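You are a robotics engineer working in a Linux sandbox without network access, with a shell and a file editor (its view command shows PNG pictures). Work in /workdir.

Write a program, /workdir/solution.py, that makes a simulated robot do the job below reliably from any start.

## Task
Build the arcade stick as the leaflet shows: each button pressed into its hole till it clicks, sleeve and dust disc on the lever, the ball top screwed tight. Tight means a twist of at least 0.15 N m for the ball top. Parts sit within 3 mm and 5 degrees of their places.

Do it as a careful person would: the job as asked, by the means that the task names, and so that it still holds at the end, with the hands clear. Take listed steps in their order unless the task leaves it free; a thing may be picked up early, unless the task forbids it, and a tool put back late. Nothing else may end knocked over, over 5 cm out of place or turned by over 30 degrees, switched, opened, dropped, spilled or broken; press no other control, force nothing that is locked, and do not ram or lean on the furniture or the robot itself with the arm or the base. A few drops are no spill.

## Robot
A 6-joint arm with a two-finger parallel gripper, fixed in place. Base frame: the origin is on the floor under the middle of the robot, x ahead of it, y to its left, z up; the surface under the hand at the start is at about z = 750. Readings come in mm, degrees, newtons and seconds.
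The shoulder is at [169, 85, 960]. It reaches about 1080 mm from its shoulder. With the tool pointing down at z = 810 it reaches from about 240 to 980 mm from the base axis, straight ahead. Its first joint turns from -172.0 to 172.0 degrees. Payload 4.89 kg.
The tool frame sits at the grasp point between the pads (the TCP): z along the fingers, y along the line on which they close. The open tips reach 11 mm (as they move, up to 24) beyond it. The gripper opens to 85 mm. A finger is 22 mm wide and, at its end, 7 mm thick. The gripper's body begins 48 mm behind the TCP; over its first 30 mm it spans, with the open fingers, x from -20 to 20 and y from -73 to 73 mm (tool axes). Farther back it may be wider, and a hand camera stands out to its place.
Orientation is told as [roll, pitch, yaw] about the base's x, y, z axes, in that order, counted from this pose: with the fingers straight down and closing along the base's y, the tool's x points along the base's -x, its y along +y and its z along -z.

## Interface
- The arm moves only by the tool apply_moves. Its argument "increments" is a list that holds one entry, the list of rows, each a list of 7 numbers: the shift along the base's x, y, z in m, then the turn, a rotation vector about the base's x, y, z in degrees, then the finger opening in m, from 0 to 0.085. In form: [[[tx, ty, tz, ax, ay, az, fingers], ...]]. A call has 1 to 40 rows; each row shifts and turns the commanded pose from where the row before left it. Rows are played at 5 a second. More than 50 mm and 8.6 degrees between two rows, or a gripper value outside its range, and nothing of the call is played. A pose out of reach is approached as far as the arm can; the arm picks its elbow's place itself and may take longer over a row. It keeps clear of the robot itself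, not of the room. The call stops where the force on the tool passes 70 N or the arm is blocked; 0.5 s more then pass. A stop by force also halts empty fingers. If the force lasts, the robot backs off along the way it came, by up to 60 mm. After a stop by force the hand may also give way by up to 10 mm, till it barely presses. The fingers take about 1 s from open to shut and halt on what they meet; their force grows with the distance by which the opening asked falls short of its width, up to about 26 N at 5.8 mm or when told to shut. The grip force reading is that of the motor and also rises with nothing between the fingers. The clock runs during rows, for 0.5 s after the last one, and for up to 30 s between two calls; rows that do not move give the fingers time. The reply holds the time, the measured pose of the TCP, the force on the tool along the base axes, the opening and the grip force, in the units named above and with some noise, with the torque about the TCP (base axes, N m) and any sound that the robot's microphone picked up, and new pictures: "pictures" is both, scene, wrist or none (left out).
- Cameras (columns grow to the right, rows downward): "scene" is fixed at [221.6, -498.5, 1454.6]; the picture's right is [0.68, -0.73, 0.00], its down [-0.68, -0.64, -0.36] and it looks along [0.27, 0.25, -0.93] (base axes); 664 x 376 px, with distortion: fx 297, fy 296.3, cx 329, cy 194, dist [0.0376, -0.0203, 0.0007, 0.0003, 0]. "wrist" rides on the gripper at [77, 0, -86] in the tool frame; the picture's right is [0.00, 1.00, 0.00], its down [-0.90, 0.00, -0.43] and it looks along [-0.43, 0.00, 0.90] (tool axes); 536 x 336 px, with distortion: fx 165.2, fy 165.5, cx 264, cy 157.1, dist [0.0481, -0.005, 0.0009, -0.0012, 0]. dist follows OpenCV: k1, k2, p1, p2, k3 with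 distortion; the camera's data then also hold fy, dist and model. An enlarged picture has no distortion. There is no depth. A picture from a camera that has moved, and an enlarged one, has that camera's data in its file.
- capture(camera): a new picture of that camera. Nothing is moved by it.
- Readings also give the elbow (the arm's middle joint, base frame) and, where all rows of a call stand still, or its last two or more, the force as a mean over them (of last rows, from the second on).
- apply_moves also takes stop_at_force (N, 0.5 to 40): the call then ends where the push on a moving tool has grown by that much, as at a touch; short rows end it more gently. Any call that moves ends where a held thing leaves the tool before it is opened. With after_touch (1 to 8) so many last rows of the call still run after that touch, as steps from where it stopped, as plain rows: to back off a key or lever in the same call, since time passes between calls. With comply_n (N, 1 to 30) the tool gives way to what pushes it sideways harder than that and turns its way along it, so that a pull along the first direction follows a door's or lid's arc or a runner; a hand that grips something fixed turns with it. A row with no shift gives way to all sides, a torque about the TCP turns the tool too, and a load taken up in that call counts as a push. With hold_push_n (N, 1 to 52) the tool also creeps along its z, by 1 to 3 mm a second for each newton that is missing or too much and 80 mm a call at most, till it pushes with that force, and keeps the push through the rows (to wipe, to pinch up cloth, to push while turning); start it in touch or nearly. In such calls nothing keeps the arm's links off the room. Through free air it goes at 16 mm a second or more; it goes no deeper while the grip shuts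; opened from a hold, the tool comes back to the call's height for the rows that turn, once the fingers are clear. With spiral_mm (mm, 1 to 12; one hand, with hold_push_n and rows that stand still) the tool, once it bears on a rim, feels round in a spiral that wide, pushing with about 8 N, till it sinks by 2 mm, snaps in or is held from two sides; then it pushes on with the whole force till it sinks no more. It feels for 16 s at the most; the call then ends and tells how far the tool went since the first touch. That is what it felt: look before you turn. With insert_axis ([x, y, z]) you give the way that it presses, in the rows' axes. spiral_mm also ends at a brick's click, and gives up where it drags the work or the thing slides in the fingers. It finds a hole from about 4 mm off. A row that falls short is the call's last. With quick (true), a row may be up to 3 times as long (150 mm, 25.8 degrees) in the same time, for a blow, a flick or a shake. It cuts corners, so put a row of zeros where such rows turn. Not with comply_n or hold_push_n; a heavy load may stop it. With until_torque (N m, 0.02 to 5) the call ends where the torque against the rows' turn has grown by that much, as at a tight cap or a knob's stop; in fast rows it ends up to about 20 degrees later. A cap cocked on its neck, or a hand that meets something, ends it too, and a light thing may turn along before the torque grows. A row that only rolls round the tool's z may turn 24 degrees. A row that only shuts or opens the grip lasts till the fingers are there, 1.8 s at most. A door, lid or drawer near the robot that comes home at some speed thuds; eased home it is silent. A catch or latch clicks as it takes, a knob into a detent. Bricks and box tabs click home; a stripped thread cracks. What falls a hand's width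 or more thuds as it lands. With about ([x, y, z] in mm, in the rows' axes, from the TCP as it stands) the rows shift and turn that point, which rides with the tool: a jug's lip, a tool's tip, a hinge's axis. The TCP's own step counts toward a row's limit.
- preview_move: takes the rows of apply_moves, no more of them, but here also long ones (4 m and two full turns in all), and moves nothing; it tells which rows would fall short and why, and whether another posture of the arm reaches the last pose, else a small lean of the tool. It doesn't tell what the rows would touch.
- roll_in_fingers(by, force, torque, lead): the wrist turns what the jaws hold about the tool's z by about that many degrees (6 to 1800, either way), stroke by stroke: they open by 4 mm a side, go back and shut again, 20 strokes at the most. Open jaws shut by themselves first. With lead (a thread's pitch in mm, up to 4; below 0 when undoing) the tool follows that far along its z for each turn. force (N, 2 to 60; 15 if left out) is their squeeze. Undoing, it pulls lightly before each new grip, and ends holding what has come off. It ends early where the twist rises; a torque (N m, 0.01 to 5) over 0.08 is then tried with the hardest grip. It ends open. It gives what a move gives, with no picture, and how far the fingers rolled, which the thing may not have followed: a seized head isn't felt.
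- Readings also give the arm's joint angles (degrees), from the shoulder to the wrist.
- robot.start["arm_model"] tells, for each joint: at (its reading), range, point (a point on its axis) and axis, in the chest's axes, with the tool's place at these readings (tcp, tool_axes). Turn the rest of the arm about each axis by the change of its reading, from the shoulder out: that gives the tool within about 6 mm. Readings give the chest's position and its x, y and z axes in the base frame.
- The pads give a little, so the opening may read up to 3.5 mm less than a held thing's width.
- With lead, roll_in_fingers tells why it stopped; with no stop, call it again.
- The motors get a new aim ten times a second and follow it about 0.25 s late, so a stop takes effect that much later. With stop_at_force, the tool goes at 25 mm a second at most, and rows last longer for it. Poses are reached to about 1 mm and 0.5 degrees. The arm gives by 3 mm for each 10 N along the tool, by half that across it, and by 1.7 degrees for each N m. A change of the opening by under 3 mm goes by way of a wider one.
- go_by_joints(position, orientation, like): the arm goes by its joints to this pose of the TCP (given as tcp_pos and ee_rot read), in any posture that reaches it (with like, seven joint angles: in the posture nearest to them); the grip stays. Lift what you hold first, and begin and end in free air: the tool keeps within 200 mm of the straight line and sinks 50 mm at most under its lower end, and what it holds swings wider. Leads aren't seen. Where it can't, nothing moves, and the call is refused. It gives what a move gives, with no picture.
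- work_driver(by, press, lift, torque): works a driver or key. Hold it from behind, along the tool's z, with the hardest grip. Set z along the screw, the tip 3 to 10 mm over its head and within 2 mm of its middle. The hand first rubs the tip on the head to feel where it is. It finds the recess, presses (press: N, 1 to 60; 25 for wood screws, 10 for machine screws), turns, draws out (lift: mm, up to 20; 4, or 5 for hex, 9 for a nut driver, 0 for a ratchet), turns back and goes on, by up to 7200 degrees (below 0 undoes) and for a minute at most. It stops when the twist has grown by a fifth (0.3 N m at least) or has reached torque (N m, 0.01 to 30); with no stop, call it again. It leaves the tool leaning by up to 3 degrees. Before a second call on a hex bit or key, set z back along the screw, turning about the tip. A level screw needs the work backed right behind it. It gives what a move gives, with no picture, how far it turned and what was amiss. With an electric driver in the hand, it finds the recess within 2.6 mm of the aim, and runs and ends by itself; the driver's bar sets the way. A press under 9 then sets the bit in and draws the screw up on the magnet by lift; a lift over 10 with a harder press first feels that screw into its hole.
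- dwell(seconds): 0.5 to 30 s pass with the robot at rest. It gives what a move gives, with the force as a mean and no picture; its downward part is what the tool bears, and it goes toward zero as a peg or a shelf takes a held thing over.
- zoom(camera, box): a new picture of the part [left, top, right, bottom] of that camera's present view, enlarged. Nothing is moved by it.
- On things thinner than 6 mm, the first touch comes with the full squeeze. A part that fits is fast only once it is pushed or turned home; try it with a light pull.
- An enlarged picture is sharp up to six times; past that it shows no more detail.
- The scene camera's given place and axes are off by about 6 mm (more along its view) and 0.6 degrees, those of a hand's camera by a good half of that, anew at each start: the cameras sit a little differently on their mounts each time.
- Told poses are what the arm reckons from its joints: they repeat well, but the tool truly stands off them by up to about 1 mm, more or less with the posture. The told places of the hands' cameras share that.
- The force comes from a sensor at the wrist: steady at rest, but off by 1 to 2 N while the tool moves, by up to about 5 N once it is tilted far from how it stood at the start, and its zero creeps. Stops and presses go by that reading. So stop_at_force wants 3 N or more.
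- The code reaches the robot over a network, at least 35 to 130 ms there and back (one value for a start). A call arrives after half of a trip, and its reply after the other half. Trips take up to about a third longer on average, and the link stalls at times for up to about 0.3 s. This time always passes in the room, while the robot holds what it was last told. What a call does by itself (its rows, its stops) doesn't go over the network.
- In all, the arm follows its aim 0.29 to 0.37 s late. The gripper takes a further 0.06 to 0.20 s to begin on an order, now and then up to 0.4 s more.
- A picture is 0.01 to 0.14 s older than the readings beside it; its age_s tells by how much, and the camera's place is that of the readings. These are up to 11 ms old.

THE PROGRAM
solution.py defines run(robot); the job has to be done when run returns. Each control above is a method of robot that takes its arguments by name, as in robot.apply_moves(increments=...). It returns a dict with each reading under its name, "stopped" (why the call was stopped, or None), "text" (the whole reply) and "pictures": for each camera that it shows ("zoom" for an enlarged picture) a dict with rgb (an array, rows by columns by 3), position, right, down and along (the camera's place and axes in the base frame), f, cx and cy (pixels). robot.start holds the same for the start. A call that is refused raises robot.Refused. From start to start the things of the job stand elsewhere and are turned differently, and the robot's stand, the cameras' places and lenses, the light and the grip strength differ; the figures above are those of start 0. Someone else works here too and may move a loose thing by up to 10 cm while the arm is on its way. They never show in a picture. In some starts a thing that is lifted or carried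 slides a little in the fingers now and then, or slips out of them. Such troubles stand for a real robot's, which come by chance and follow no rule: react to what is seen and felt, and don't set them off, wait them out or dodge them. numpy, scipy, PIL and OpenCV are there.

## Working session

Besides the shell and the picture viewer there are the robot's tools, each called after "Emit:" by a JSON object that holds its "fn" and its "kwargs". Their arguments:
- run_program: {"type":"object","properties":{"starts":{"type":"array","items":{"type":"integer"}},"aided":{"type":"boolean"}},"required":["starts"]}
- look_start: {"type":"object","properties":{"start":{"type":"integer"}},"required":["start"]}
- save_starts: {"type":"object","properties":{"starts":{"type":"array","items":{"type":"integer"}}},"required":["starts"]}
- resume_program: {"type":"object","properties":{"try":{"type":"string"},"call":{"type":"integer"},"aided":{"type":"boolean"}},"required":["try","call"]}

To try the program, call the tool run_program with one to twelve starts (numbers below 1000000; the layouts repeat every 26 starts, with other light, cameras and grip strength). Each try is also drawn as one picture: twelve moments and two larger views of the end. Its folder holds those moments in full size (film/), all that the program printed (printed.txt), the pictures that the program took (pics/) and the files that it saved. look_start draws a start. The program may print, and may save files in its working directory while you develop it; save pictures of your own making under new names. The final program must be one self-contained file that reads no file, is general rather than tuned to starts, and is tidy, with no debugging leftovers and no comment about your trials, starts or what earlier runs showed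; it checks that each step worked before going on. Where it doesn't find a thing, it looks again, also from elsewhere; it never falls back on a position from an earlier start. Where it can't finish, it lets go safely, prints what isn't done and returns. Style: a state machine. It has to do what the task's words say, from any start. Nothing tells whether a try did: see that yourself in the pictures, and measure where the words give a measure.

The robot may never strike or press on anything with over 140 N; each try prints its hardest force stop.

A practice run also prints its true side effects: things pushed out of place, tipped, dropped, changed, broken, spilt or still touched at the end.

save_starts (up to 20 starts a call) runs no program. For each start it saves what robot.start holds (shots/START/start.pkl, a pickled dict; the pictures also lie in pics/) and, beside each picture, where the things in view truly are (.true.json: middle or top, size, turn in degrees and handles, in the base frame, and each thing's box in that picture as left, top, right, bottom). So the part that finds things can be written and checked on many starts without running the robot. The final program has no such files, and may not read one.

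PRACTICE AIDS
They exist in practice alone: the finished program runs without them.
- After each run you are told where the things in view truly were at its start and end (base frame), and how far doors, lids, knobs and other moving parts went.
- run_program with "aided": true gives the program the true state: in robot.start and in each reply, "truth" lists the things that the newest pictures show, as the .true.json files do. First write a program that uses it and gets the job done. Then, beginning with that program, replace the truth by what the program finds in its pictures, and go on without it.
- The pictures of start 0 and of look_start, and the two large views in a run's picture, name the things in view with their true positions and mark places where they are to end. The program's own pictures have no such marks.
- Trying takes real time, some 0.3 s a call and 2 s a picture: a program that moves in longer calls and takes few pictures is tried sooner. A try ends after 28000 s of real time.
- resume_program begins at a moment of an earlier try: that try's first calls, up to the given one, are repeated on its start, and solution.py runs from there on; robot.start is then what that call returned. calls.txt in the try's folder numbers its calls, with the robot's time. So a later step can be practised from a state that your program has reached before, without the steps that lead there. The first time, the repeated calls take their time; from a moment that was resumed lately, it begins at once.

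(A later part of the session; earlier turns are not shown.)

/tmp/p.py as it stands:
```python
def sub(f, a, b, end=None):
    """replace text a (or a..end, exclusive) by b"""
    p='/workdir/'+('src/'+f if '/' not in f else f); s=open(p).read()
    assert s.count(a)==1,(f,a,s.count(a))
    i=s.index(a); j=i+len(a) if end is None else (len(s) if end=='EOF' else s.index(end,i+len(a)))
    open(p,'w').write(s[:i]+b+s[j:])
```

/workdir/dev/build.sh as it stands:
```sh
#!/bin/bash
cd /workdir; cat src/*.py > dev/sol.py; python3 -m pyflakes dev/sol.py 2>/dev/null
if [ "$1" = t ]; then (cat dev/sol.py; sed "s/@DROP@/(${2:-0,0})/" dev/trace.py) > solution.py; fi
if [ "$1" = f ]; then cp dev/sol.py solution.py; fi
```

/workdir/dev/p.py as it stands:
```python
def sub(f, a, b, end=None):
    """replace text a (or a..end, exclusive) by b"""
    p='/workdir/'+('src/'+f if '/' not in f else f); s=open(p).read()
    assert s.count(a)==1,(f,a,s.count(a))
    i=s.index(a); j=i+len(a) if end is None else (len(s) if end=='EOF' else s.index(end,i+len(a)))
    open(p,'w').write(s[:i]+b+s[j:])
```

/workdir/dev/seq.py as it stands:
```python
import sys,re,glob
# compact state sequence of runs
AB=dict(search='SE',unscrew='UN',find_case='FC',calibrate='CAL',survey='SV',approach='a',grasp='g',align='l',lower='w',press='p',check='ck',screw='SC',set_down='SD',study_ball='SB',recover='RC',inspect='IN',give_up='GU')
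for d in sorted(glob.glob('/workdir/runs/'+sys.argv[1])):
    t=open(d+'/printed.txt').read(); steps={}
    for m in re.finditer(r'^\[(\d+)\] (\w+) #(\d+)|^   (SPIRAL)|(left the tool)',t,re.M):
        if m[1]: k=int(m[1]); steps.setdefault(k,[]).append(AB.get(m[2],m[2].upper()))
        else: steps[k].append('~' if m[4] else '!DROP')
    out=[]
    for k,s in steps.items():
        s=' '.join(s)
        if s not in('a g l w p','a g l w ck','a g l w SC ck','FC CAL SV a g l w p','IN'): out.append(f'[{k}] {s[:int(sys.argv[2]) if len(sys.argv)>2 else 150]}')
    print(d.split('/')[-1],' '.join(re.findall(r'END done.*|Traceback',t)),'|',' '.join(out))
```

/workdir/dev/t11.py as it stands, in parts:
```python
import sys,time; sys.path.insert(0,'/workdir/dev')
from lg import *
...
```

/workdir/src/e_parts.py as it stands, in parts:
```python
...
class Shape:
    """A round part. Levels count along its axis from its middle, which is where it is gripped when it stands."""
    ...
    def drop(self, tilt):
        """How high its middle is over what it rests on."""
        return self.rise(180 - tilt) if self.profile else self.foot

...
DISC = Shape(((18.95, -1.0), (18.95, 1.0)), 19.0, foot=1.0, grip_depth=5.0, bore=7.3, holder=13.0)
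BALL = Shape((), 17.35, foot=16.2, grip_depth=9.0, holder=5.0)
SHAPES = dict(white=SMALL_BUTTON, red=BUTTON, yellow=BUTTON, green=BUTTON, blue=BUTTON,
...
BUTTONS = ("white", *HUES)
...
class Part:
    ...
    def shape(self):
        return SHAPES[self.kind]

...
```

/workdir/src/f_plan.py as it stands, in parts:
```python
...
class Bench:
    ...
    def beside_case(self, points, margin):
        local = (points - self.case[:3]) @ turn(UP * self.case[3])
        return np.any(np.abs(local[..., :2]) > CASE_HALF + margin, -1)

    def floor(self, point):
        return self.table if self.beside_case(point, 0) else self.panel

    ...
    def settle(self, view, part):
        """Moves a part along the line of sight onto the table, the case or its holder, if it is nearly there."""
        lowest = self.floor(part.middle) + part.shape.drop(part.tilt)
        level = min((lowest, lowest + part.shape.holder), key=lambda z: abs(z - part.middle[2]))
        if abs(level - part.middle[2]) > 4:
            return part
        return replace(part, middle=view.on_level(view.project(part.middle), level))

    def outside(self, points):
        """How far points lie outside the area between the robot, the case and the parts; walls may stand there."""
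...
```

View /workdir/pics/m.png

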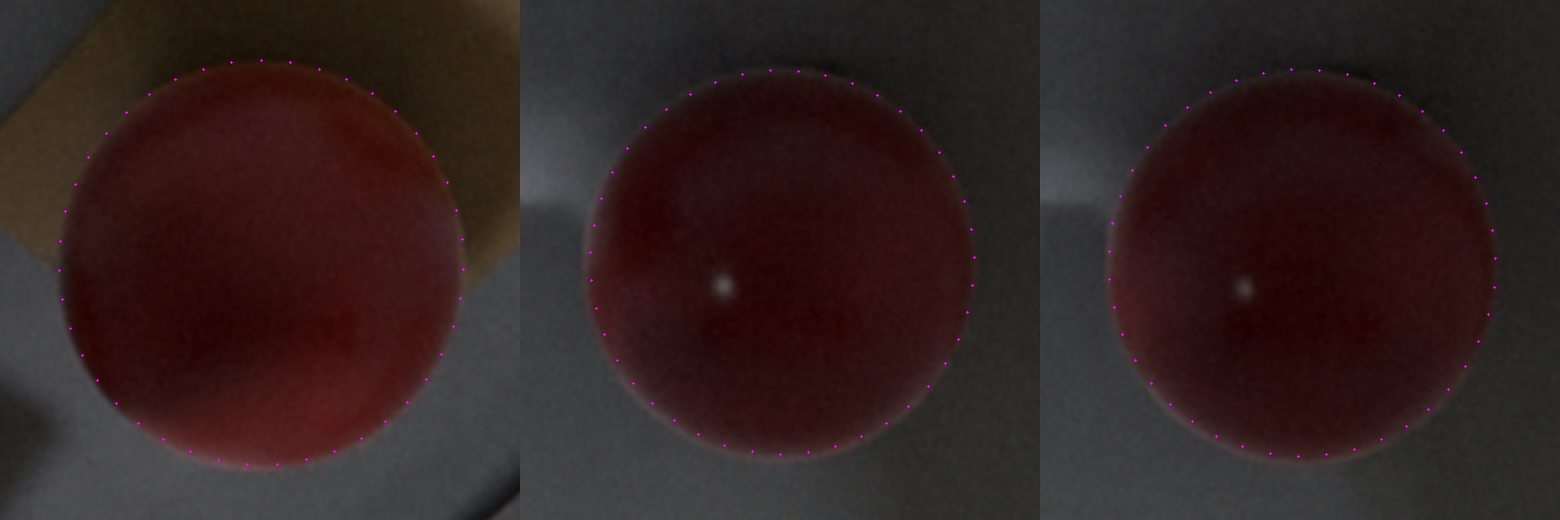

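```bash
cd /workdir && python3 - <<'E'
import sys; sys.path.insert(0,'/workdir/dev')
from p import sub
sub('f_plan.py','''        lowest = self.floor(part.middle) + part.shape.drop(part.tilt)
        level = min((lowest, lowest + part.shape.holder), key=lambda z: abs(z - part.middle[2]))
        if abs(level - part.middle[2]) > 4:
            return part
''','''        lowest = self.floor(part.middle) + part.shape.drop(part.tilt)
        at_holder = self.holder is None or np.linalg.norm((part.middle - self.holder)[:2]) < 80
        level = min((lowest, lowest + at_holder * part.shape.holder), key=lambda z: abs(z - part.middle[2]))
        may_be_in_hole = part.kind in BUTTONS and not self.beside_case(part.middle, 0)
        if not (-4 if may_be_in_hole else -15) < part.middle[2] - level < 4:
            return part
''')
sub('e_parts.py','BALL = Shape((), 17.35,','BALL = Shape((), 17.2,')
E
dev/build.sh; python3 dev/seq.py '028*' 400; sed -n '/^\[11\]/,$p' runs/028_start106/printed.txt | cut -c1-170 | head -70
```

```text
028_start106 END done 11 calls 822 pics 325 t 1398.1 | [10] a g l !DROP RC ck SE a g l w ck [11] a g l !DROP RC ck SE SV a SE SV a SE a SE GU
028_start108 END done 13 calls 648 pics 117 t 1377.3 | [5] a SE a g l w p [10] a g l !DROP RC ck SE a g l w ck [11] a g l !DROP RC ck SE a g l w ~ ck [12] a g SD SB a g l !DROP RC ck SE a a g SD SB a g SD SB a g SD SB a g SD SB a g l w SC ck
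028_start111 END done 13 calls 566 pics 112 t 1251.5 | [0] FC CAL FC CAL SV a g l w p [10] a g l !DROP RC ck SE a g l w ck [11] a g l !DROP RC ck SE a g !DROP RC ck SE a g !DROP RC ck SE a g l w ~ !DROP RC ck [12] a a g l !DROP RC ck SE a a g SD SB a g SD SB a g l w SC ck
028_start114 END done 13 calls 1067 pics 343 t 2137.8 | [1] a SE a g l w p [10] a g l !DROP RC ck SE a g l w ck [11] a g l !DROP RC ck SE a SE SV a SE SV a SE a g !DROP RC ck SE a g l !DROP RC ck SE a g a g l w ck [12] a g SD SB a g l !DROP RC ck SE a g SD SB a g l w ~ l w ~ SD SB a g SD SB a g l w SC ck
028_start116 END done 13 calls 518 pics 106 t 1084.4 | [10] a g l !DROP RC FC l w ck [11] a g l !DROP RC ck SE a g l w !DROP RC ck SE a g l w ~ ck [12] a a g l !DROP RC ck SE a g SD SB a g SD SB a g l w SC ck
028_start119 END done 13 calls 754 pics 176 t 1642.4 | [10] a g l !DROP RC ck SE a g l w ck [11] a g l !DROP RC ck SE a g l FC l w ck [12] a g SD SB a g l !DROP RC ck SE a RC FC a RC FC a a RC FC a RC FC a RC FC a g SD SB a g SD SB a g SD SB a g SD SB a g l w SC ck
028_start122 END done 12 calls 910 pics 174 t 1902.5 | [10] a g l !DROP RC ck SE a g l w ck [11] a g l !DROP RC ck SE a g l w ck [12] a g SD SB a g l !DROP RC ck SE a a g SD SB a g SD SB a g SD SB a g SD SB a g l w SC ck SE a g SD SB a g SD SB a g l w SC ck SE a g SD SB a g SD SB a g l SD SB a g l w SC ck SE a GU
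028_start125 END done 13 calls 538 pics 105 t 1090.9 | [10] a g l !DROP RC ck SE a g l w ck [11] a g l !DROP RC ck SE a a a a a a g l w ck [12] a a g l !DROP RC ck SE a g SD SB a g SD SB a g l w SC ck
[11] approach #364 t=626 pic=65
      measure disc[644.8 602.2 764.3]t0b0s0.85
    grasp(c0.0 yaw36lean-0 [ 0.   0.  17.4] w38)
[11] grasp #367 t=633 pic=66
    hold [ 0.3  0.  18.2] up-lean -0 None w 37.4 
[11] align #371 t=641 pic=66
   FORCED DROP left the tool
[11] recover #372 t=648 pic=66
[11] check #375 t=653 pic=66
      fit_case d=[-0.2  0.3  0.1  0. ] share=0.79
      fit_outline d=[-0.1  0.3 -1.3] share=0.29
[11] search #378 t=654 pic=68
      find_pose pic70 x2 disc[398.7 405.4 811.4]t0b0s0.50 -> disc[405.9 418.6 785.6]t52b-118s-0.13
      find_pose pic73 x2 disc[398.7 405.4 811.4]t0b0s0.50 -> disc[398.5 404.8 824. ]t10b-33s0.00
      find_pose pic76 x2 disc[643.1 283.1 751.4]t0b0s0.30 -> disc[598.  292.5 806.3]t83b45s0.40
      find_pose pic80 x2 disc[609.2 790.7 751.4]t0b0s0.34 -> disc[565.6 762.2 777.1]t36b25s0.48
      find_pose pic84 x2 disc[613.2 786.6 751.4]t0b0s0.37 -> disc[570.3 726.5 781.4]t36b48s0.29
      find_pose pic86 x2 disc[583.6 853.3 751.4]t0b0s0.33 -> disc[542.8 789.1 806.8]t35b25s0.67
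      find_pose pic90 x2 disc[615.8 447.9 751.4]t0b0s0.38 -> disc[618.8 472.7 733.5]t54b-45s0.41
      find_pose pic92 x2 disc[776.  310.7 751.4]t0b0s0.34 -> disc[760.8 326.8 745.5]t36b-37s0.67
      find_pose pic94 x2 disc[615.8 449.6 751.4]t0b0s0.33 -> disc[605.6 474.  747.4]t55b-45s0.48
      find_pose pic96 x2 disc[793.  488.4 751.4]t0b0s0.31 -> disc[745.5 501.8 791.3]t54b51s0.51
      find_pose pic100 x2 disc[792.5 480.9 751.4]t0b0s0.34 -> disc[787.6 495.6 777.1]t39b46s0.55
      find_pose pic102 x2 disc[777.8 314.2 751.4]t0b0s0.33 -> disc[760.5 325.6 742.7]t35b-37s0.74
      find_pose pic104 x2 disc[718.2 668.2 751.4]t0b0s0.32 -> disc[683.  664.5 756.4]t47b45s0.61
      find_pose pic116 x2 disc[607.8 278.3 751.4]t0b0s0.30 -> disc[576.4 318.8 780.9]t40b-45s0.61
      find_pose pic120 x2 disc[606.7 279.5 751.4]t0b0s0.31 -> disc[650.2 248.7 719.8]t36b-58s0.47
[11] survey #481 t=837 pic=129
    ball0.93
[11] approach #531 t=913 pic=157
[11] search #531 t=913 pic=157
      find_pose pic160 x2 disc[398.7 405.4 811.4]t0b0s0.50 -> disc[417.5 407.5 776.8]t60b-176s-0.22
      find_pose pic162 x2 disc[804.9 603.6 751.4]t0b0s0.36 -> disc[744.2 571.5 783.2]t34b22s0.13
      find_pose pic164 x2 disc[605.7 796.3 751.4]t0b0s0.31 -> disc[606.4 830.8 714.8]t44b29s0.76
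      find_pose pic168 x2 disc[398.7 405.4 811.4]t0b0s0.50 -> disc[388.8 412.3 822.7]t70b-133s0.13
      find_pose pic170 x2 disc[609.6 791.9 751.4]t0b0s0.32 -> disc[563.3 754.3 780.3]t39b27s0.24
      find_pose pic172 x2 disc[581.1 862.  751.4]t0b0s0.30 -> disc[546.2 799.1 801. ]t49b31s0.58
      find_pose pic176 x2 disc[614.8 451.  751.4]t0b0s0.31 -> disc[596.6 436.8 791.4]t52b45s0.46
      find_pose pic178 x2 disc[775.4 310.4 751.4]t0b0s0.34 -> disc[756.2 327.4 750.6]t23b-42s0.43
      find_pose pic182 x2 disc[614.2 448.2 751.4]t0b0s0.40 -> disc[613.  469.9 737.1]t52b-45s0.46
      find_pose pic184 x2 disc[774.3 310.7 751.4]t0b0s0.31 -> disc[752.  329.4 753.2]t25b-49s0.49
      find_pose pic196 x2 disc[665.7 267.3 751.4]t0b0s0.30 -> disc[625.6 306.8 782. ]t37b-49s0.51
[11] survey #614 t=1057 pic=207
    ball0.94
[11] approach #664 t=1134 pic=235
[11] search #664 t=1134 pic=235
      find_pose pic238 x2 disc[604.6 789.  751.4]t0b0s0.35 -> disc[565.7 761.8 778.4]t39b27s0.31
      find_pose pic240 x2 disc[489.1 907.3 751.4]t0b0s0.34 -> disc[461.4 873.3 775.9]t61b76s0.06
      find_pose pic242 x2 disc[569.9 861.1 751.4]t0b0s0.32 -> disc[552.5 816.7 787.9]t46b30s0.74
      find_pose pic246 x2 disc[613.2 449.3 751.4]t0b0s0.37 -> disc[601.9 444.4 783.7]t63b45s0.22
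      find_pose pic248 x2 disc[609.3 785.5 751.4]t0b0s0.36 -> disc[588.8 738.5 800.9]t75b121s0.55
      find_pose pic250 x2 disc[575.7 852.  751.4]t0b0s0.31 -> disc[548.3 799.  795.7]t48b30s0.64
      find_pose pic254 x2 disc[398.7 405.4 811.4]t0b0s0.50 -> disc[383.4 419.7 837.4]t57b-142s0.35
      find_pose pic256 x2 disc[613.2 448.6 751.4]t0b0s0.41 -> disc[602.4 469.5 746.9]t47b-45s0.18
      find_pose pic258 x2 disc[767.  325.4 751.4]t0b0s0.30 -> disc[743.9 346.3 783.7]t82b52s0.15
      find_pose pic262 x2 disc[398.7 405.4 811.4]t0b0s0.50 -> disc[409.7 411.6 787.5]t39b-149s-0.22
      find_pose pic264 x2 disc[604.7 279.6 751.4]t0b0s0.36 -> disc[604.4 293.  748.8]t43b-50s0.42
      find_pose pic276 x2 disc[606.  278.8 751.4]t0b0s0.32 -> disc[629.4 285.4 731.4]t41b-45s0.81
      find_pose pic284 x2 disc[219.5 237.3 751.4]t0b0s0.32 -> disc[227.6 287.1 770.6]t42b-135s0.54
[11] approach #745 t=1270 pic=285
      measure None
[11] search #749 t=1284 pic=286
   SHORT ["n: row 11 (row 11: the arm would meet the robot's body; short by 1.0 mm and 4.0 degrees)"]
      find_pose pic290 x2 disc[152.5 228.1 751.4]t0b0s0.32 -> disc[152.4 227.9 751. ]t0b137s0.36
      find_pose pic298 x2 disc[776.8 311.9 751.4]t0b0s0.36 -> disc[785.2 304.8 755.7]t31b-38s0.65
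      find_pose pic300 x2 disc[794.9 491.  751.4]t0b0s0.32 -> disc[787.4 466.4 771.2]t37b-41s0.46
      find_pose pic304 x2 disc[793.  484.  751.4]t0b0s0.31 -> disc[847.1 495.6 743.7]t37b46s0.72
[11] give_up #822 t=1398 pic=325
Not done: step 12, the dust disc at -76, -4 mm on the case.
Not done: step 13, the ball top at -76, -4 mm on the case.
```

```bash
cd /workdir && dev/build.sh t
```

```text
(no output)
```

Emit:
{"fn": "run_program", "kwargs": {"starts": [126,127,128,129,130,131,133,134,137,141,142,148]}}

```text
start 126: the program ran to its end; ended at 791 s after 363 calls; force stops 0; side effects: none; picture: runs/029_start126/film.png
truly, at the start (base frame, mm): arcade stick case middle [395.0, 453.0, 792.0], turned 87.0 degrees; lever sleeve middle [648.0, 616.0, 762.0], turned 124.0 degrees; dust disc middle [730.0, 308.0, 764.0], turned -90.0 degrees; blue arcade button middle [729.0, 517.0, 766.0], turned -154.0 degrees; red arcade button middle [605.0, 509.0, 766.0], turned -13.0 degrees; yellow arcade button middle [580.0, 573.0, 766.0], turned 78.0 degrees; green arcade button middle [743.0, 451.0, 766.0], turned 79.0 degrees; red arcade button middle [633.0, 328.0, 766.0], turned 162.0 degrees; yellow arcade button middle [609.0, 440.0, 766.0], turned 84.0 degrees; green arcade button middle [538.0, 679.0, 766.0], turned -168.0 degrees; blue arcade button middle [465.0, 621.0, 766.0], turned 163.0 degrees; small white button middle [690.0, 620.0, 764.0], turned 101.0 degrees; small white button middle [673.0, 440.0, 764.0], turned 8.0 degrees; ball top middle [730.0, 251.0, 772.0], turned -90.0 degrees; thumb nut middle [475.0, 229.0, 756.0], turned -90.0 degrees; thumb nut middle [475.0, 179.0, 756.0], turned -90.0 degrees
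truly, at the end (base frame, mm): arcade stick case middle [395.0, 452.0, 792.0], turned 87.0 degrees; dust disc middle [395.0, 376.0, 801.0], turned -68.0 degrees; blue arcade button middle [423.0, 543.0, 792.0], turned -155.0 degrees; red arcade button middle [422.0, 435.0, 792.0], turned 95.0 degrees; yellow arcade button middle [376.0, 509.0, 792.0], turned 81.0 degrees; green arcade button middle [385.0, 545.0, 792.0], turned 76.0 degrees; red arcade button middle [374.0, 473.0, 792.0], turned -169.0 degrees; yellow arcade button middle [412.0, 472.0, 792.0], turned 84.0 degrees; green arcade button middle [414.0, 507.0, 792.0], turned -119.0 degrees; blue arcade button middle [384.0, 437.0, 792.0], turned -176.0 degrees; small white button middle [338.0, 511.0, 793.0], turned 123.0 degrees; small white button middle [336.0, 475.0, 793.0], turned 7.0 degrees; ball top middle [395.0, 376.0, 842.0], turned -105.0 degrees; thumb nut middle [475.0, 229.0, 756.0], turned -90.0 degrees; thumb nut middle [525.0, 229.0, 756.0], turned -90.0 degrees; thumb nut middle [475.0, 179.0, 756.0], turned -90.0 degrees

start 127: the program ran to its end; ended at 767 s after 358 calls; force stops 0; side effects: none; picture: runs/029_start127/film.png
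truly, at the start (base frame, mm): arcade stick case middle [526.0, 464.0, 792.0], turned -85.0 degrees; lever sleeve middle [735.0, 419.0, 767.0], turned -97.0 degrees; dust disc middle [730.0, 376.0, 764.0], turned -97.0 degrees; blue arcade button middle [650.0, 411.0, 766.0], turned -91.0 degrees; red arcade button middle [523.0, 666.0, 766.0], turned 130.0 degrees; yellow arcade button middle [738.0, 644.0, 766.0], turned 91.0 degrees; green arcade button middle [584.0, 637.0, 766.0], turned -102.0 degrees; red arcade button middle [659.0, 357.0, 766.0], turned 54.0 degrees; yellow arcade button middle [692.0, 497.0, 766.0], turned 102.0 degrees; green arcade button middle [748.0, 470.0, 766.0], turned 12.0 degrees; blue arcade button middle [583.0, 716.0, 766.0], turned -69.0 degrees; small white button middle [713.0, 738.0, 764.0], turned -62.0 degrees; small white button middle [652.0, 667.0, 764.0], turned -17.0 degrees; ball top middle [723.0, 320.0, 772.0], turned -97.0 degrees; thumb nut middle [475.0, 279.0, 756.0], turned -90.0 degrees; thumb nut middle [525.0, 279.0, 756.0], turned -90.0 degrees
truly, at the end (base frame, mm): arcade stick case middle [526.0, 464.0, 792.0], turned -85.0 degrees; dust disc middle [515.0, 539.0, 801.0], turned -100.0 degrees; blue arcade button middle [534.0, 481.0, 792.0], turned -18.0 degrees; red arcade button middle [496.0, 477.0, 792.0], turned -2.0 degrees; yellow arcade button middle [511.0, 443.0, 792.0], turned 112.0 degrees; green arcade button middle [549.0, 374.0, 792.0], turned -101.0 degrees; red arcade button middle [549.0, 446.0, 792.0], turned 55.0 degrees; yellow arcade button middle [553.0, 410.0, 792.0], turned 109.0 degrees; green arcade button middle [515.0, 407.0, 792.0], turned -27.0 degrees; blue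 arcade button middle [511.0, 370.0, 792.0], turned -128.0 degrees; small white button middle [590.0, 414.0, 793.0], turned -59.0 degrees; small white button middle [587.0, 450.0, 793.0], turned -17.0 degrees; ball top middle [515.0, 539.0, 842.0], turned -95.0 degrees; thumb nut middle [525.0, 279.0, 756.0], turned -90.0 degrees; round cell middle [596.0, 271.0, 764.0], turned -90.0 degrees; lever parts holder middle [729.0, 365.0, 757.0], turned -97.0 degrees

start 128: the program ran to its end; ended at 808 s after 365 calls; force stops 0; side effects: none; picture: runs/029_start128/film.png
truly, at the start (base frame, mm): arcade stick case middle [304.0, -502.0, 792.0], turned -38.0 degrees; lever sleeve middle [317.0, -798.0, 762.0], turned -13.0 degrees; dust disc middle [211.0, -822.0, 764.0], turned 180.0 degrees; blue arcade button middle [266.0, -759.0, 766.0], turned -165.0 degrees; red arcade button middle [429.0, -740.0, 766.0], turned 102.0 degrees; yellow arcade button middle [440.0, -807.0, 766.0], turned -141.0 degrees; green arcade button middle [539.0, -609.0, 766.0], turned 75.0 degrees; red arcade button middle [235.0, -689.0, 766.0], turned -53.0 degrees; yellow arcade button middle [608.0, -732.0, 766.0], turned 98.0 degrees; green arcade button middle [526.0, -739.0, 766.0], turned 13.0 degrees; blue arcade button middle [369.0, -771.0, 766.0], turned -14.0 degrees; small white button middle [401.0, -690.0, 764.0], turned 170.0 degrees; small white button middle [374.0, -827.0, 764.0], turned -170.0 degrees; ball top middle [154.0, -822.0, 772.0], turned 180.0 degrees
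truly, at the end (base frame, mm): arcade stick case middle [304.0, -502.0, 792.0], turned -38.0 degrees; dust disc middle [241.0, -458.0, 801.0], turned 180.0 degrees; blue arcade button middle [297.0, -484.0, 792.0], turned -125.0 degrees; red arcade button middle [333.0, -497.0, 792.0], turned 106.0 degrees; yellow arcade button middle [361.0, -519.0, 792.0], turned 179.0 degrees; green arcade button middle [385.0, -547.0, 792.0], turned 63.0 degrees; red arcade button middle [274.0, -514.0, 792.0], turned -132.0 degrees; yellow arcade button middle [310.0, -526.0, 792.0], turned 24.0 degrees; green arcade button middle [338.0, -549.0, 792.0], turned 71.0 degrees; blue arcade button middle [362.0, -576.0, 792.0], turned -42.0 degrees; small white button middle [356.0, -467.0, 793.0], turned 173.0 degrees; small white button middle [385.0, -489.0, 793.0], turned -163.0 degrees; ball top middle [241.0, -458.0, 842.0], turned 161.0 degrees; thumb nut middle [129.0, -575.0, 756.0], turned 180.0 degrees; thumb nut middle [129.0, -625.0, 756.0], turned 180.0 degrees; thumb nut middle [79.0, -575.0, 756.0], turned 180.0 degrees

start 129: the program ran to its end; ended at 860 s after 411 calls; force stops 0; side effects: none; picture: runs/029_start129/film.png
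truly, at the start (base frame, mm): arcade stick case middle [588.0, 418.0, 792.0], turned -88.0 degrees; lever sleeve middle [745.0, 502.0, 762.0], turned 77.0 degrees; dust disc middle [773.0, 314.0, 764.0], turned -87.0 degrees; blue arcade button middle [710.0, 376.0, 766.0], turned -97.0 degrees; red arcade button middle [684.0, 598.0, 766.0], turned -79.0 degrees; yellow arcade button middle [774.0, 573.0, 766.0], turned 158.0 degrees; green arcade button middle [710.0, 450.0, 766.0], turned 33.0 degrees; red arcade button middle [770.0, 427.0, 766.0], turned 113.0 degrees; yellow arcade button middle [710.0, 322.0, 766.0], turned 171.0 degrees; green arcade button middle [506.0, 592.0, 766.0], turned -44.0 degrees; blue arcade button middle [609.0, 644.0, 766.0], turned 136.0 degrees; small white button middle [579.0, 713.0, 764.0], turned -159.0 degrees; small white button middle [748.0, 696.0, 764.0], turned -133.0 degrees; ball top middle [764.0, 219.0, 767.0], turned 175.0 degrees
truly, at the end (base frame, mm): arcade stick case middle [588.0, 418.0, 792.0], turned -88.0 degrees; dust disc middle [580.0, 494.0, 801.0], turned -85.0 degrees; blue arcade button middle [569.0, 325.0, 792.0], turned -94.0 degrees; red arcade button middle [611.0, 399.0, 792.0], turned -76.0 degrees; yellow arcade button middle [573.0, 397.0, 792.0], turned -148.0 degrees; green arcade button middle [607.0, 327.0, 792.0], turned 33.0 degrees; red arcade button middle [559.0, 433.0, 792.0], turned 60.0 degrees; yellow arcade button middle [612.0, 363.0, 792.0], turned -99.0 degrees; green arcade button middle [574.0, 361.0, 792.0], turned -104.0 degrees; blue arcade button middle [597.0, 434.0, 792.0], turned -178.0 degrees; small white button middle [649.0, 401.0, 793.0], turned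 168.0 degrees; small white button middle [650.0, 365.0, 793.0], turned -131.0 degrees; ball top middle [581.0, 494.0, 842.0], turned 156.0 degrees; round cell middle [646.0, 221.0, 764.0], turned -90.0 degrees; thumb nut middle [575.0, 229.0, 756.0], turned -90.0 degrees; lever parts holder middle [774.0, 303.0, 757.0], turned -87.0 degrees

start 130: the program ran to its end; ended at 870 s after 427 calls; force stops 0; side effects: none; picture: runs/029_start130/film.png
truly, at the start (base frame, mm): arcade stick case middle [525.0, -362.0, 792.0], turned -135.0 degrees; lever sleeve middle [635.0, -190.0, 762.0], turned -47.0 degrees; dust disc middle [585.0, -584.0, 764.0], turned -133.0 degrees; blue arcade button middle [578.0, -493.0, 766.0], turned -132.0 degrees; red arcade button middle [733.0, -212.0, 766.0], turned -69.0 degrees; yellow arcade button middle [820.0, -287.0, 766.0], turned 83.0 degrees; green arcade button middle [769.0, -385.0, 766.0], turned 109.0 degrees; red arcade button middle [532.0, -540.0, 766.0], turned 18.0 degrees; yellow arcade button middle [615.0, -458.0, 766.0], turned 50.0 degrees; green arcade button middle [728.0, -476.0, 766.0], turned -42.0 degrees; blue arcade button middle [714.0, -347.0, 766.0], turned 13.0 degrees; small white button middle [664.0, -393.0, 764.0], turned 78.0 degrees; small white button middle [669.0, -542.0, 764.0], turned -159.0 degrees; ball top middle [546.0, -626.0, 772.0], turned -133.0 degrees; thumb nut middle [356.0, -457.0, 756.0], turned -135.0 degrees; thumb nut middle [321.0, -492.0, 756.0], turned -135.0 degrees
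truly, at the end (base frame, mm): arcade stick case middle [524.0, -362.0, 792.0], turned -135.0 degrees; dust disc middle [574.0, -306.0, 801.0], turned -134.0 degrees; blue arcade button middle [542.0, -358.0, 792.0], turned -171.0 degrees; red arcade button middle [515.0, -331.0, 792.0], turned 169.0 degrees; yellow arcade button middle [499.0, -365.0, 792.0], turned 80.0 degrees; green arcade button middle [470.0, -438.0, 792.0], turned 104.0 degrees; red arcade button middle [526.0, -392.0, 792.0], turned 19.0 degrees; yellow arcade button middle [500.0, -417.0, 792.0], turned 137.0 degrees; green arcade button middle [473.0, -391.0, 792.0], turned -100.0 degrees; blue arcade button middle [443.0, -411.0, 792.0], turned 11.0 degrees; small white button middle [552.0, -419.0, 793.0], turned 77.0 degrees; small white button middle [527.0, -444.0, 793.0], turned 140.0 degrees; ball top middle [575.0, -305.0, 842.0], turned -151.0 degrees; round cell middle [436.0, -548.0, 764.0], turned -135.0 degrees; thumb nut middle [392.0, -492.0, 756.0], turned -135.0 degrees; round cell middle [463.0, -575.0, 764.0], turned 45.0 degrees

start 131: the program ran to its end; ended at 1003 s after 469 calls; force stops 0; side effects: none; picture: runs/029_start131/film.png
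truly, at the start (base frame, mm): arcade stick case middle [335.0, -473.0, 792.0], turned -87.0 degrees; lever sleeve middle [343.0, -726.0, 762.0], turned -114.0 degrees; dust disc middle [261.0, -772.0, 764.0], turned 180.0 degrees; blue arcade button middle [315.0, -650.0, 766.0], turned -174.0 degrees; red arcade button middle [675.0, -722.0, 766.0], turned -60.0 degrees; yellow arcade button middle [546.0, -774.0, 766.0], turned 13.0 degrees; green arcade button middle [483.0, -687.0, 766.0], turned 131.0 degrees; red arcade button middle [274.0, -706.0, 766.0], turned 13.0 degrees; yellow arcade button middle [397.0, -655.0, 766.0], turned 2.0 degrees; green arcade button middle [441.0, -775.0, 766.0], turned 22.0 degrees; blue arcade button middle [606.0, -663.0, 766.0], turned 71.0 degrees; small white button middle [474.0, -499.0, 764.0], turned -76.0 degrees; small white button middle [399.0, -718.0, 764.0], turned 52.0 degrees; ball top middle [151.0, -755.0, 766.0], turned 47.0 degrees; thumb nut middle [129.0, -525.0, 756.0], turned 180.0 degrees; thumb nut middle [179.0, -525.0, 756.0], turned 180.0 degrees
truly, at the end (base frame, mm): arcade stick case middle [335.0, -472.0, 792.0], turned -87.0 degrees; dust disc middle [326.0, -396.0, 801.0], turned -179.0 degrees; blue arcade button middle [344.0, -456.0, 792.0], turned -172.0 degrees; red arcade button middle [306.0, -458.0, 792.0], turned -82.0 degrees; yellow arcade button middle [320.0, -493.0, 792.0], turned -47.0 degrees; green arcade button middle [355.0, -563.0, 792.0], turned 134.0 degrees; red arcade button middle [358.0, -491.0, 792.0], turned 11.0 degrees; yellow arcade button middle [360.0, -527.0, 792.0], turned -60.0 degrees; green arcade button middle [322.0, -529.0, 792.0], turned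 63.0 degrees; blue arcade button middle [317.0, -565.0, 792.0], turned 112.0 degrees; small white button middle [396.0, -489.0, 793.0], turned -78.0 degrees; small white button middle [398.0, -525.0, 793.0], turned 53.0 degrees; ball top middle [327.0, -397.0, 842.0], turned 143.0 degrees; thumb nut middle [179.0, -525.0, 756.0], turned 180.0 degrees; thumb nut middle [179.0, -575.0, 756.0], turned 180.0 degrees; thumb nut middle [129.0, -525.0, 756.0], turned 180.0 degrees

start 133: the program ran to its end; ended at 902 s after 446 calls; force stops 0; side effects: none; picture: runs/029_start133/film.png
truly, at the start (base frame, mm): arcade stick case middle [502.0, 512.0, 792.0], turned -94.0 degrees; lever sleeve middle [456.0, 729.0, 762.0], turned -119.0 degrees; dust disc middle [722.0, 436.0, 764.0], turned -92.0 degrees; blue arcade button middle [659.0, 453.0, 766.0], turned -90.0 degrees; red arcade button middle [734.0, 622.0, 766.0], turned -77.0 degrees; yellow arcade button middle [692.0, 703.0, 766.0], turned 27.0 degrees; green arcade button middle [661.0, 568.0, 766.0], turned 124.0 degrees; red arcade button middle [659.0, 395.0, 766.0], turned 58.0 degrees; yellow arcade button middle [629.0, 506.0, 766.0], turned 99.0 degrees; green arcade button middle [592.0, 690.0, 766.0], turned -11.0 degrees; blue arcade button middle [748.0, 760.0, 766.0], turned -81.0 degrees; small white button middle [507.0, 787.0, 764.0], turned 63.0 degrees; small white button middle [629.0, 633.0, 764.0], turned -65.0 degrees; ball top middle [735.0, 375.0, 772.0], turned -65.0 degrees; thumb nut middle [475.0, 329.0, 756.0], turned -90.0 degrees; thumb nut middle [475.0, 279.0, 756.0], turned -90.0 degrees
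truly, at the end (base frame, mm): arcade stick case middle [502.0, 512.0, 792.0], turned -94.0 degrees; lever sleeve middle [504.0, 588.0, 812.0], turned -140.0 degrees; dust disc middle [504.0, 588.0, 801.0], turned -89.0 degrees; blue arcade button middle [513.0, 528.0, 792.0], turned -27.0 degrees; red arcade button middle [475.0, 530.0, 792.0], turned -156.0 degrees; yellow arcade button middle [485.0, 494.0, 792.0], turned 36.0 degrees; green arcade button middle [482.0, 458.0, 792.0], turned 127.0 degrees; red arcade button middle [523.0, 491.0, 792.0], turned 90.0 degrees; yellow arcade button middle [520.0, 455.0, 792.0], turned 107.0 degrees; green arcade button middle [510.0, 419.0, 792.0], turned -3.0 degrees; blue arcade button middle [472.0, 422.0, 792.0], turned 16.0 degrees; small white button middle [558.0, 452.0, 793.0], turned 39.0 degrees; small white button middle [560.0, 488.0, 793.0], turned -50.0 degrees; ball top middle [504.0, 588.0, 842.0], turned -68.0 degrees; thumb nut middle [525.0, 329.0, 756.0], turned -90.0 degrees; thumb nut middle [475.0, 329.0, 756.0], turned -90.0 degrees

start 134: the program ran to its end; ended at 744 s after 344 calls; force stops 0; side effects: none; picture: runs/029_start134/film.png
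truly, at the start (base frame, mm): arcade stick case middle [563.0, 378.0, 792.0], turned -9.0 degrees; lever sleeve middle [715.0, 538.0, 762.0], turned -3.0 degrees; dust disc middle [822.0, 261.0, 764.0], turned -90.0 degrees; blue arcade button middle [752.0, 308.0, 766.0], turned -85.0 degrees; red arcade button middle [825.0, 613.0, 766.0], turned 46.0 degrees; yellow arcade button middle [819.0, 514.0, 766.0], turned 123.0 degrees; green arcade button middle [752.0, 403.0, 766.0], turned 170.0 degrees; red arcade button middle [747.0, 247.0, 766.0], turned 56.0 degrees; yellow arcade button middle [684.0, 634.0, 766.0], turned -152.0 degrees; green arcade button middle [831.0, 425.0, 766.0], turned -101.0 degrees; blue arcade button middle [735.0, 472.0, 766.0], turned 169.0 degrees; small white button middle [574.0, 513.0, 764.0], turned -7.0 degrees; small white button middle [810.0, 361.0, 764.0], turned -143.0 degrees; ball top middle [822.0, 204.0, 772.0], turned -90.0 degrees
truly, at the end (base frame, mm): arcade stick case middle [562.0, 378.0, 792.0], turned -9.0 degrees; dust disc middle [486.0, 385.0, 801.0], turned -91.0 degrees; blue arcade button middle [650.0, 340.0, 792.0], turned -34.0 degrees; red arcade button middle [542.0, 352.0, 792.0], turned 43.0 degrees; yellow arcade button middle [621.0, 390.0, 792.0], turned 122.0 degrees; green arcade button middle [656.0, 378.0, 792.0], turned 171.0 degrees; red arcade button middle [586.0, 396.0, 792.0], turned 77.0 degrees; yellow arcade button middle [580.0, 359.0, 792.0], turned 54.0 degrees; green arcade button middle [615.0, 353.0, 792.0], turned -70.0 degrees; blue arcade button middle [548.0, 390.0, 792.0], turned 168.0 degrees; small white button middle [627.0, 428.0, 793.0], turned -29.0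 degrees; small white button middle [592.0, 434.0, 793.0], turned -140.0 degrees; ball top middle [487.0, 386.0, 842.0], turned -49.0 degrees; thumb nut middle [575.0, 179.0, 756.0], turned -90.0 degrees; thumb nut middle [625.0, 179.0, 756.0], turned -90.0 degrees; round cell middle [696.0, 171.0, 764.0], turned -90.0 degrees

start 137: the program ran to its end; ended at 843 s after 388 calls; force stops 0; side effects: none; picture: runs/029_start137/film.png
truly, at the start (base frame, mm): arcade stick case middle [452.0, 364.0, 792.0], turned 82.0 degrees; lever sleeve middle [643.0, 372.0, 762.0], turned -42.0 degrees; dust disc middle [738.0, 330.0, 764.0], turned -84.0 degrees; blue arcade button middle [594.0, 433.0, 766.0], turned 85.0 degrees; red arcade button middle [533.0, 537.0, 766.0], turned 53.0 degrees; yellow arcade button middle [718.0, 681.0, 766.0], turned -102.0 degrees; green arcade button middle [661.0, 482.0, 766.0], turned 24.0 degrees; red arcade button middle [701.0, 424.0, 766.0], turned 89.0 degrees; yellow arcade button middle [663.0, 305.0, 766.0], turned 114.0 degrees; green arcade button middle [701.0, 545.0, 766.0], turned 107.0 degrees; blue arcade button middle [513.0, 670.0, 766.0], turned 31.0 degrees; small white button middle [509.0, 595.0, 764.0], turned -151.0 degrees; small white button middle [594.0, 293.0, 764.0], turned -143.0 degrees; ball top middle [743.0, 273.0, 772.0], turned -84.0 degrees; thumb nut middle [475.0, 179.0, 756.0], turned -90.0 degrees; thumb nut middle [525.0, 179.0, 756.0], turned -90.0 degrees
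truly, at the end (base frame, mm): arcade stick case middle [452.0, 364.0, 792.0], turned 82.0 degrees; lever sleeve middle [446.0, 287.0, 812.0], turned -40.0 degrees; dust disc middle [446.0, 287.0, 801.0], turned -81.0 degrees; blue arcade button middle [440.0, 349.0, 792.0], turned 134.0 degrees; red arcade button middle [477.0, 344.0, 792.0], turned -25.0 degrees; yellow arcade button middle [471.0, 381.0, 792.0], turned -114.0 degrees; green arcade button middle [475.0, 417.0, 792.0], turned 28.0 degrees; red arcade button middle [433.0, 386.0, 792.0], turned 92.0 degrees; yellow arcade button middle [438.0, 422.0, 792.0], turned 122.0 degrees; green arcade button middle [450.0, 457.0, 792.0], turned 107.0 degrees; blue arcade button middle [487.0, 452.0, 792.0], turned -58.0 degrees; small white button middle [395.0, 392.0, 793.0], turned -151.0 degrees; small white button middle [400.0, 427.0, 793.0], turned -100.0 degrees; ball top middle [445.0, 288.0, 842.0], turned -109.0 degrees; thumb nut middle [475.0, 179.0, 756.0], turned -90.0 degrees; thumb nut middle [525.0, 179.0, 756.0], turned -90.0 degrees

start 141: the program ran to its end; ended at 853 s after 388 calls; force stops 0; side effects: none; picture: runs/029_start141/film.png
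truly, at the start (base frame, mm): arcade stick case middle [380.0, 552.0, 792.0], turned 86.0 degrees; lever sleeve middle [549.0, 416.0, 762.0], turned -19.0 degrees; dust disc middle [729.0, 373.0, 764.0], turned -96.0 degrees; blue arcade button middle [554.0, 555.0, 766.0], turned 78.0 degrees; red arcade button middle [616.0, 436.0, 766.0], turned 64.0 degrees; yellow arcade button middle [611.0, 659.0, 766.0], turned 166.0 degrees; green arcade button middle [696.0, 492.0, 766.0], turned 8.0 degrees; red arcade button middle [581.0, 348.0, 766.0], turned 54.0 degrees; yellow arcade button middle [726.0, 746.0, 766.0], turned 155.0 degrees; green arcade button middle [451.0, 365.0, 766.0], turned 70.0 degrees; blue arcade button middle [659.0, 599.0, 766.0], turned 158.0 degrees; small white button middle [534.0, 624.0, 764.0], turned -70.0 degrees; small white button middle [511.0, 476.0, 764.0], turned 156.0 degrees; ball top middle [723.0, 316.0, 772.0], turned -96.0 degrees
truly, at the end (base frame, mm): arcade stick case middle [380.0, 552.0, 792.0], turned 86.0 degrees; dust disc middle [379.0, 476.0, 801.0], turned -98.0 degrees; blue arcade button middle [410.0, 642.0, 792.0], turned 61.0 degrees; red arcade button middle [407.0, 534.0, 792.0], turned 173.0 degrees; yellow arcade button middle [363.0, 609.0, 792.0], turned 166.0 degrees; green arcade button middle [400.0, 607.0, 792.0], turned 17.0 degrees; red arcade button middle [360.0, 573.0, 792.0], turned 72.0 degrees; yellow arcade button middle [398.0, 571.0, 792.0], turned 149.0 degrees; green arcade button middle [372.0, 645.0, 792.0], turned 74.0 degrees; blue arcade button middle [369.0, 537.0, 792.0], turned -153.0 degrees; small white button middle [322.0, 576.0, 793.0], turned -70.0 degrees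; small white button middle [325.0, 612.0, 793.0], turned 175.0 degrees; ball top middle [379.0, 476.0, 842.0], turned -99.0 degrees; thumb nut middle [475.0, 279.0, 756.0], turned -90.0 degrees; thumb nut middle [525.0, 279.0, 756.0], turned -90.0 degrees; thumb nut middle [475.0, 229.0, 756.0], turned -90.0 degrees

start 142: the program ran to its end; ended at 719 s after 334 calls; force stops 0; side effects: none; picture: runs/029_start142/film.png
truly, at the start (base frame, mm): arcade stick case middle [501.0, 440.0, 792.0], turned 6.0 degrees; lever sleeve middle [745.0, 587.0, 762.0], turned 148.0 degrees; dust disc middle [776.0, 309.0, 764.0], turned -89.0 degrees; blue arcade button middle [692.0, 389.0, 766.0], turned -90.0 degrees; red arcade button middle [681.0, 537.0, 766.0], turned -174.0 degrees; yellow arcade button middle [747.0, 729.0, 766.0], turned -95.0 degrees; green arcade button middle [630.0, 622.0, 766.0], turned 90.0 degrees; red arcade button middle [692.0, 309.0, 766.0], turned 50.0 degrees; yellow arcade button middle [700.0, 469.0, 766.0], turned 99.0 degrees; green arcade button middle [766.0, 446.0, 766.0], turned -19.0 degrees; blue arcade button middle [620.0, 687.0, 766.0], turned 103.0 degrees; small white button middle [561.0, 609.0, 764.0], turned 23.0 degrees; small white button middle [771.0, 641.0, 764.0], turned 16.0 degrees; ball top middle [777.0, 252.0, 772.0], turned -89.0 degrees; thumb nut middle [575.0, 229.0, 756.0], turned -90.0 degrees; round cell middle [646.0, 221.0, 764.0], turned -90.0 degrees
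truly, at the end (base frame, mm): arcade stick case middle [501.0, 440.0, 792.0], turned 6.0 degrees; dust disc middle [426.0, 428.0, 801.0], turned -90.0 degrees; blue arcade button middle [484.0, 448.0, 792.0], turned -88.0 degrees; red arcade button middle [519.0, 464.0, 792.0], turned -171.0 degrees; yellow arcade button middle [523.0, 426.0, 792.0], turned 163.0 degrees; green arcade button middle [591.0, 464.0, 792.0], turned 80.0 degrees; red arcade button middle [488.0, 410.0, 792.0], turned 90.0 degrees; yellow arcade button middle [555.0, 467.0, 792.0], turned 37.0 degrees; green arcade button middle [558.0, 429.0, 792.0], turned -11.0 degrees; blue arcade button middle [595.0, 426.0, 792.0], turned 93.0 degrees; small white button middle [515.0, 501.0, 793.0], turned 20.0 degrees; small white button middle [551.0, 505.0, 793.0], turned 14.0 degrees; ball top middle [426.0, 428.0, 842.0], turned -89.0 degrees; thumb nut middle [525.0, 229.0, 756.0], turned -90.0 degrees; thumb nut middle [575.0, 229.0, 756.0], turned -90.0 degrees; round cell middle [646.0, 221.0, 764.0], turned -90.0 degrees

start 148: the program ran to its end; ended at 775 s after 360 calls; force stops 0; side effects: none; picture: runs/029_start148/film.png
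truly, at the start (base frame, mm): arcade stick case middle [327.0, -534.0, 792.0], turned -83.0 degrees; lever sleeve middle [337.0, -796.0, 762.0], turned -132.0 degrees; dust disc middle [240.0, -791.0, 764.0], turned 179.0 degrees; blue arcade button middle [357.0, -722.0, 766.0], turned 23.0 degrees; red arcade button middle [645.0, -770.0, 766.0], turned -145.0 degrees; yellow arcade button middle [633.0, -612.0, 766.0], turned 23.0 degrees; green arcade button middle [522.0, -554.0, 766.0], turned 101.0 degrees; red arcade button middle [255.0, -721.0, 766.0], turned -14.0 degrees; yellow arcade button middle [548.0, -682.0, 766.0], turned 76.0 degrees; green arcade button middle [470.0, -739.0, 766.0], turned 103.0 degrees; blue arcade button middle [414.0, -732.0, 766.0], turned 76.0 degrees; small white button middle [465.0, -632.0, 764.0], turned 91.0 degrees; small white button middle [457.0, -563.0, 764.0], turned 56.0 degrees; ball top middle [183.0, -790.0, 772.0], turned 179.0 degrees
truly, at the end (base frame, mm): arcade stick case middle [327.0, -534.0, 792.0], turned -83.0 degrees; dust disc middle [314.0, -459.0, 801.0], turned 179.0 degrees; blue arcade button middle [335.0, -517.0, 792.0], turned 23.0 degrees; red arcade button middle [297.0, -522.0, 792.0], turned -135.0 degrees; yellow arcade button middle [313.0, -556.0, 792.0], turned -112.0 degrees; green arcade button middle [353.0, -624.0, 792.0], turned 98.0 degrees; red arcade button middle [351.0, -551.0, 792.0], turned -57.0 degrees; yellow arcade button middle [355.0, -587.0, 792.0], turned 14.0 degrees; green arcade button middle [318.0, -592.0, 792.0], turned 48.0 degrees; blue arcade button middle [315.0, -628.0, 792.0], turned 136.0 degrees; small white button middle [389.0,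 -547.0, 793.0], turned 92.0 degrees; small white button middle [393.0, -583.0, 793.0], turned 48.0 degrees; ball top middle [314.0, -459.0, 842.0], turned 160.0 degrees; thumb nut middle [179.0, -575.0, 756.0], turned 180.0 degrees; thumb nut middle [179.0, -525.0, 756.0], turned 180.0 degrees; round cell middle [171.0, -646.0, 764.0], turned -180.0 degrees
```

```bash
cd /workdir && python3 dev/seq.py '029*' 260; grep -c "torque asked" runs/029_*/printed.txt | tr '\n' ' '; grep -h "Not " runs/029_*/printed.txt; ls runs/029_start126
```

```text
029_start126 END done 13 calls 363 pics 67 t 791.2 | [12] a a g l w SC ck
029_start127 END done 13 calls 358 pics 68 t 767.2 | [10] a a g l w ck [12] a a g l w SC ck
029_start128 END done 13 calls 365 pics 75 t 807.5 | [2] a SE a g l w p [11] a g l w ~ ck [12] a a g l w SC ck
029_start129 END done 13 calls 411 pics 79 t 860.0 | [3] a SE a g l w p [12] a g SD SB a g l w SC ck
029_start130 END done 13 calls 427 pics 75 t 869.9 | [2] a SE a g l w p [10] a g l w ~ ck [11] a g l w ~ ck [12] a a g l w SC ck
029_start131 END done 13 calls 469 pics 85 t 1002.9 | [2] a SE a g l w p [12] a a g SD SB a g SD SB a g l w SC ck
029_start133 END done 13 calls 446 pics 79 t 902.0 | [6] a g !DROP RC ck SE a g l w p [11] a g l w ~ l l l w ~ ck [12] a a g l w SC ck
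029_start134 END done 13 calls 344 pics 70 t 744.0 | [12] a a g l FC l w SC ck
029_start137 END done 13 calls 388 pics 75 t 842.5 | [10] a g l !DROP RC ck SE a g l w ck [11] a g l w ~ ck [12] a a g l w SC ck
029_start141 END done 13 calls 388 pics 79 t 853.0 | [12] a a g l w SC ck
029_start142 END done 13 calls 334 pics 67 t 718.7 | [12] a a g l w SC ck
029_start148 END done 13 calls 360 pics 71 t 774.9 | [12] a a g l w SC ck
runs/029_start126/printed.txt:1 runs/029_start127/printed.txt:1 runs/029_start128/printed.txt:1 runs/029_start129/printed.txt:1 runs/029_start130/printed.txt:1 runs/029_start131/printed.txt:1 runs/029_start133/printed.txt:1 runs/029_start134/printed.txt:1 runs/029_start137/printed.txt:1 runs/029_start141/printed.txt:1 runs/029_start142/printed.txt:1 runs/029_start148/printed.txt:1 calls.txt
film
film.png
log.pkl
pics
printed.txt
solution.py
```

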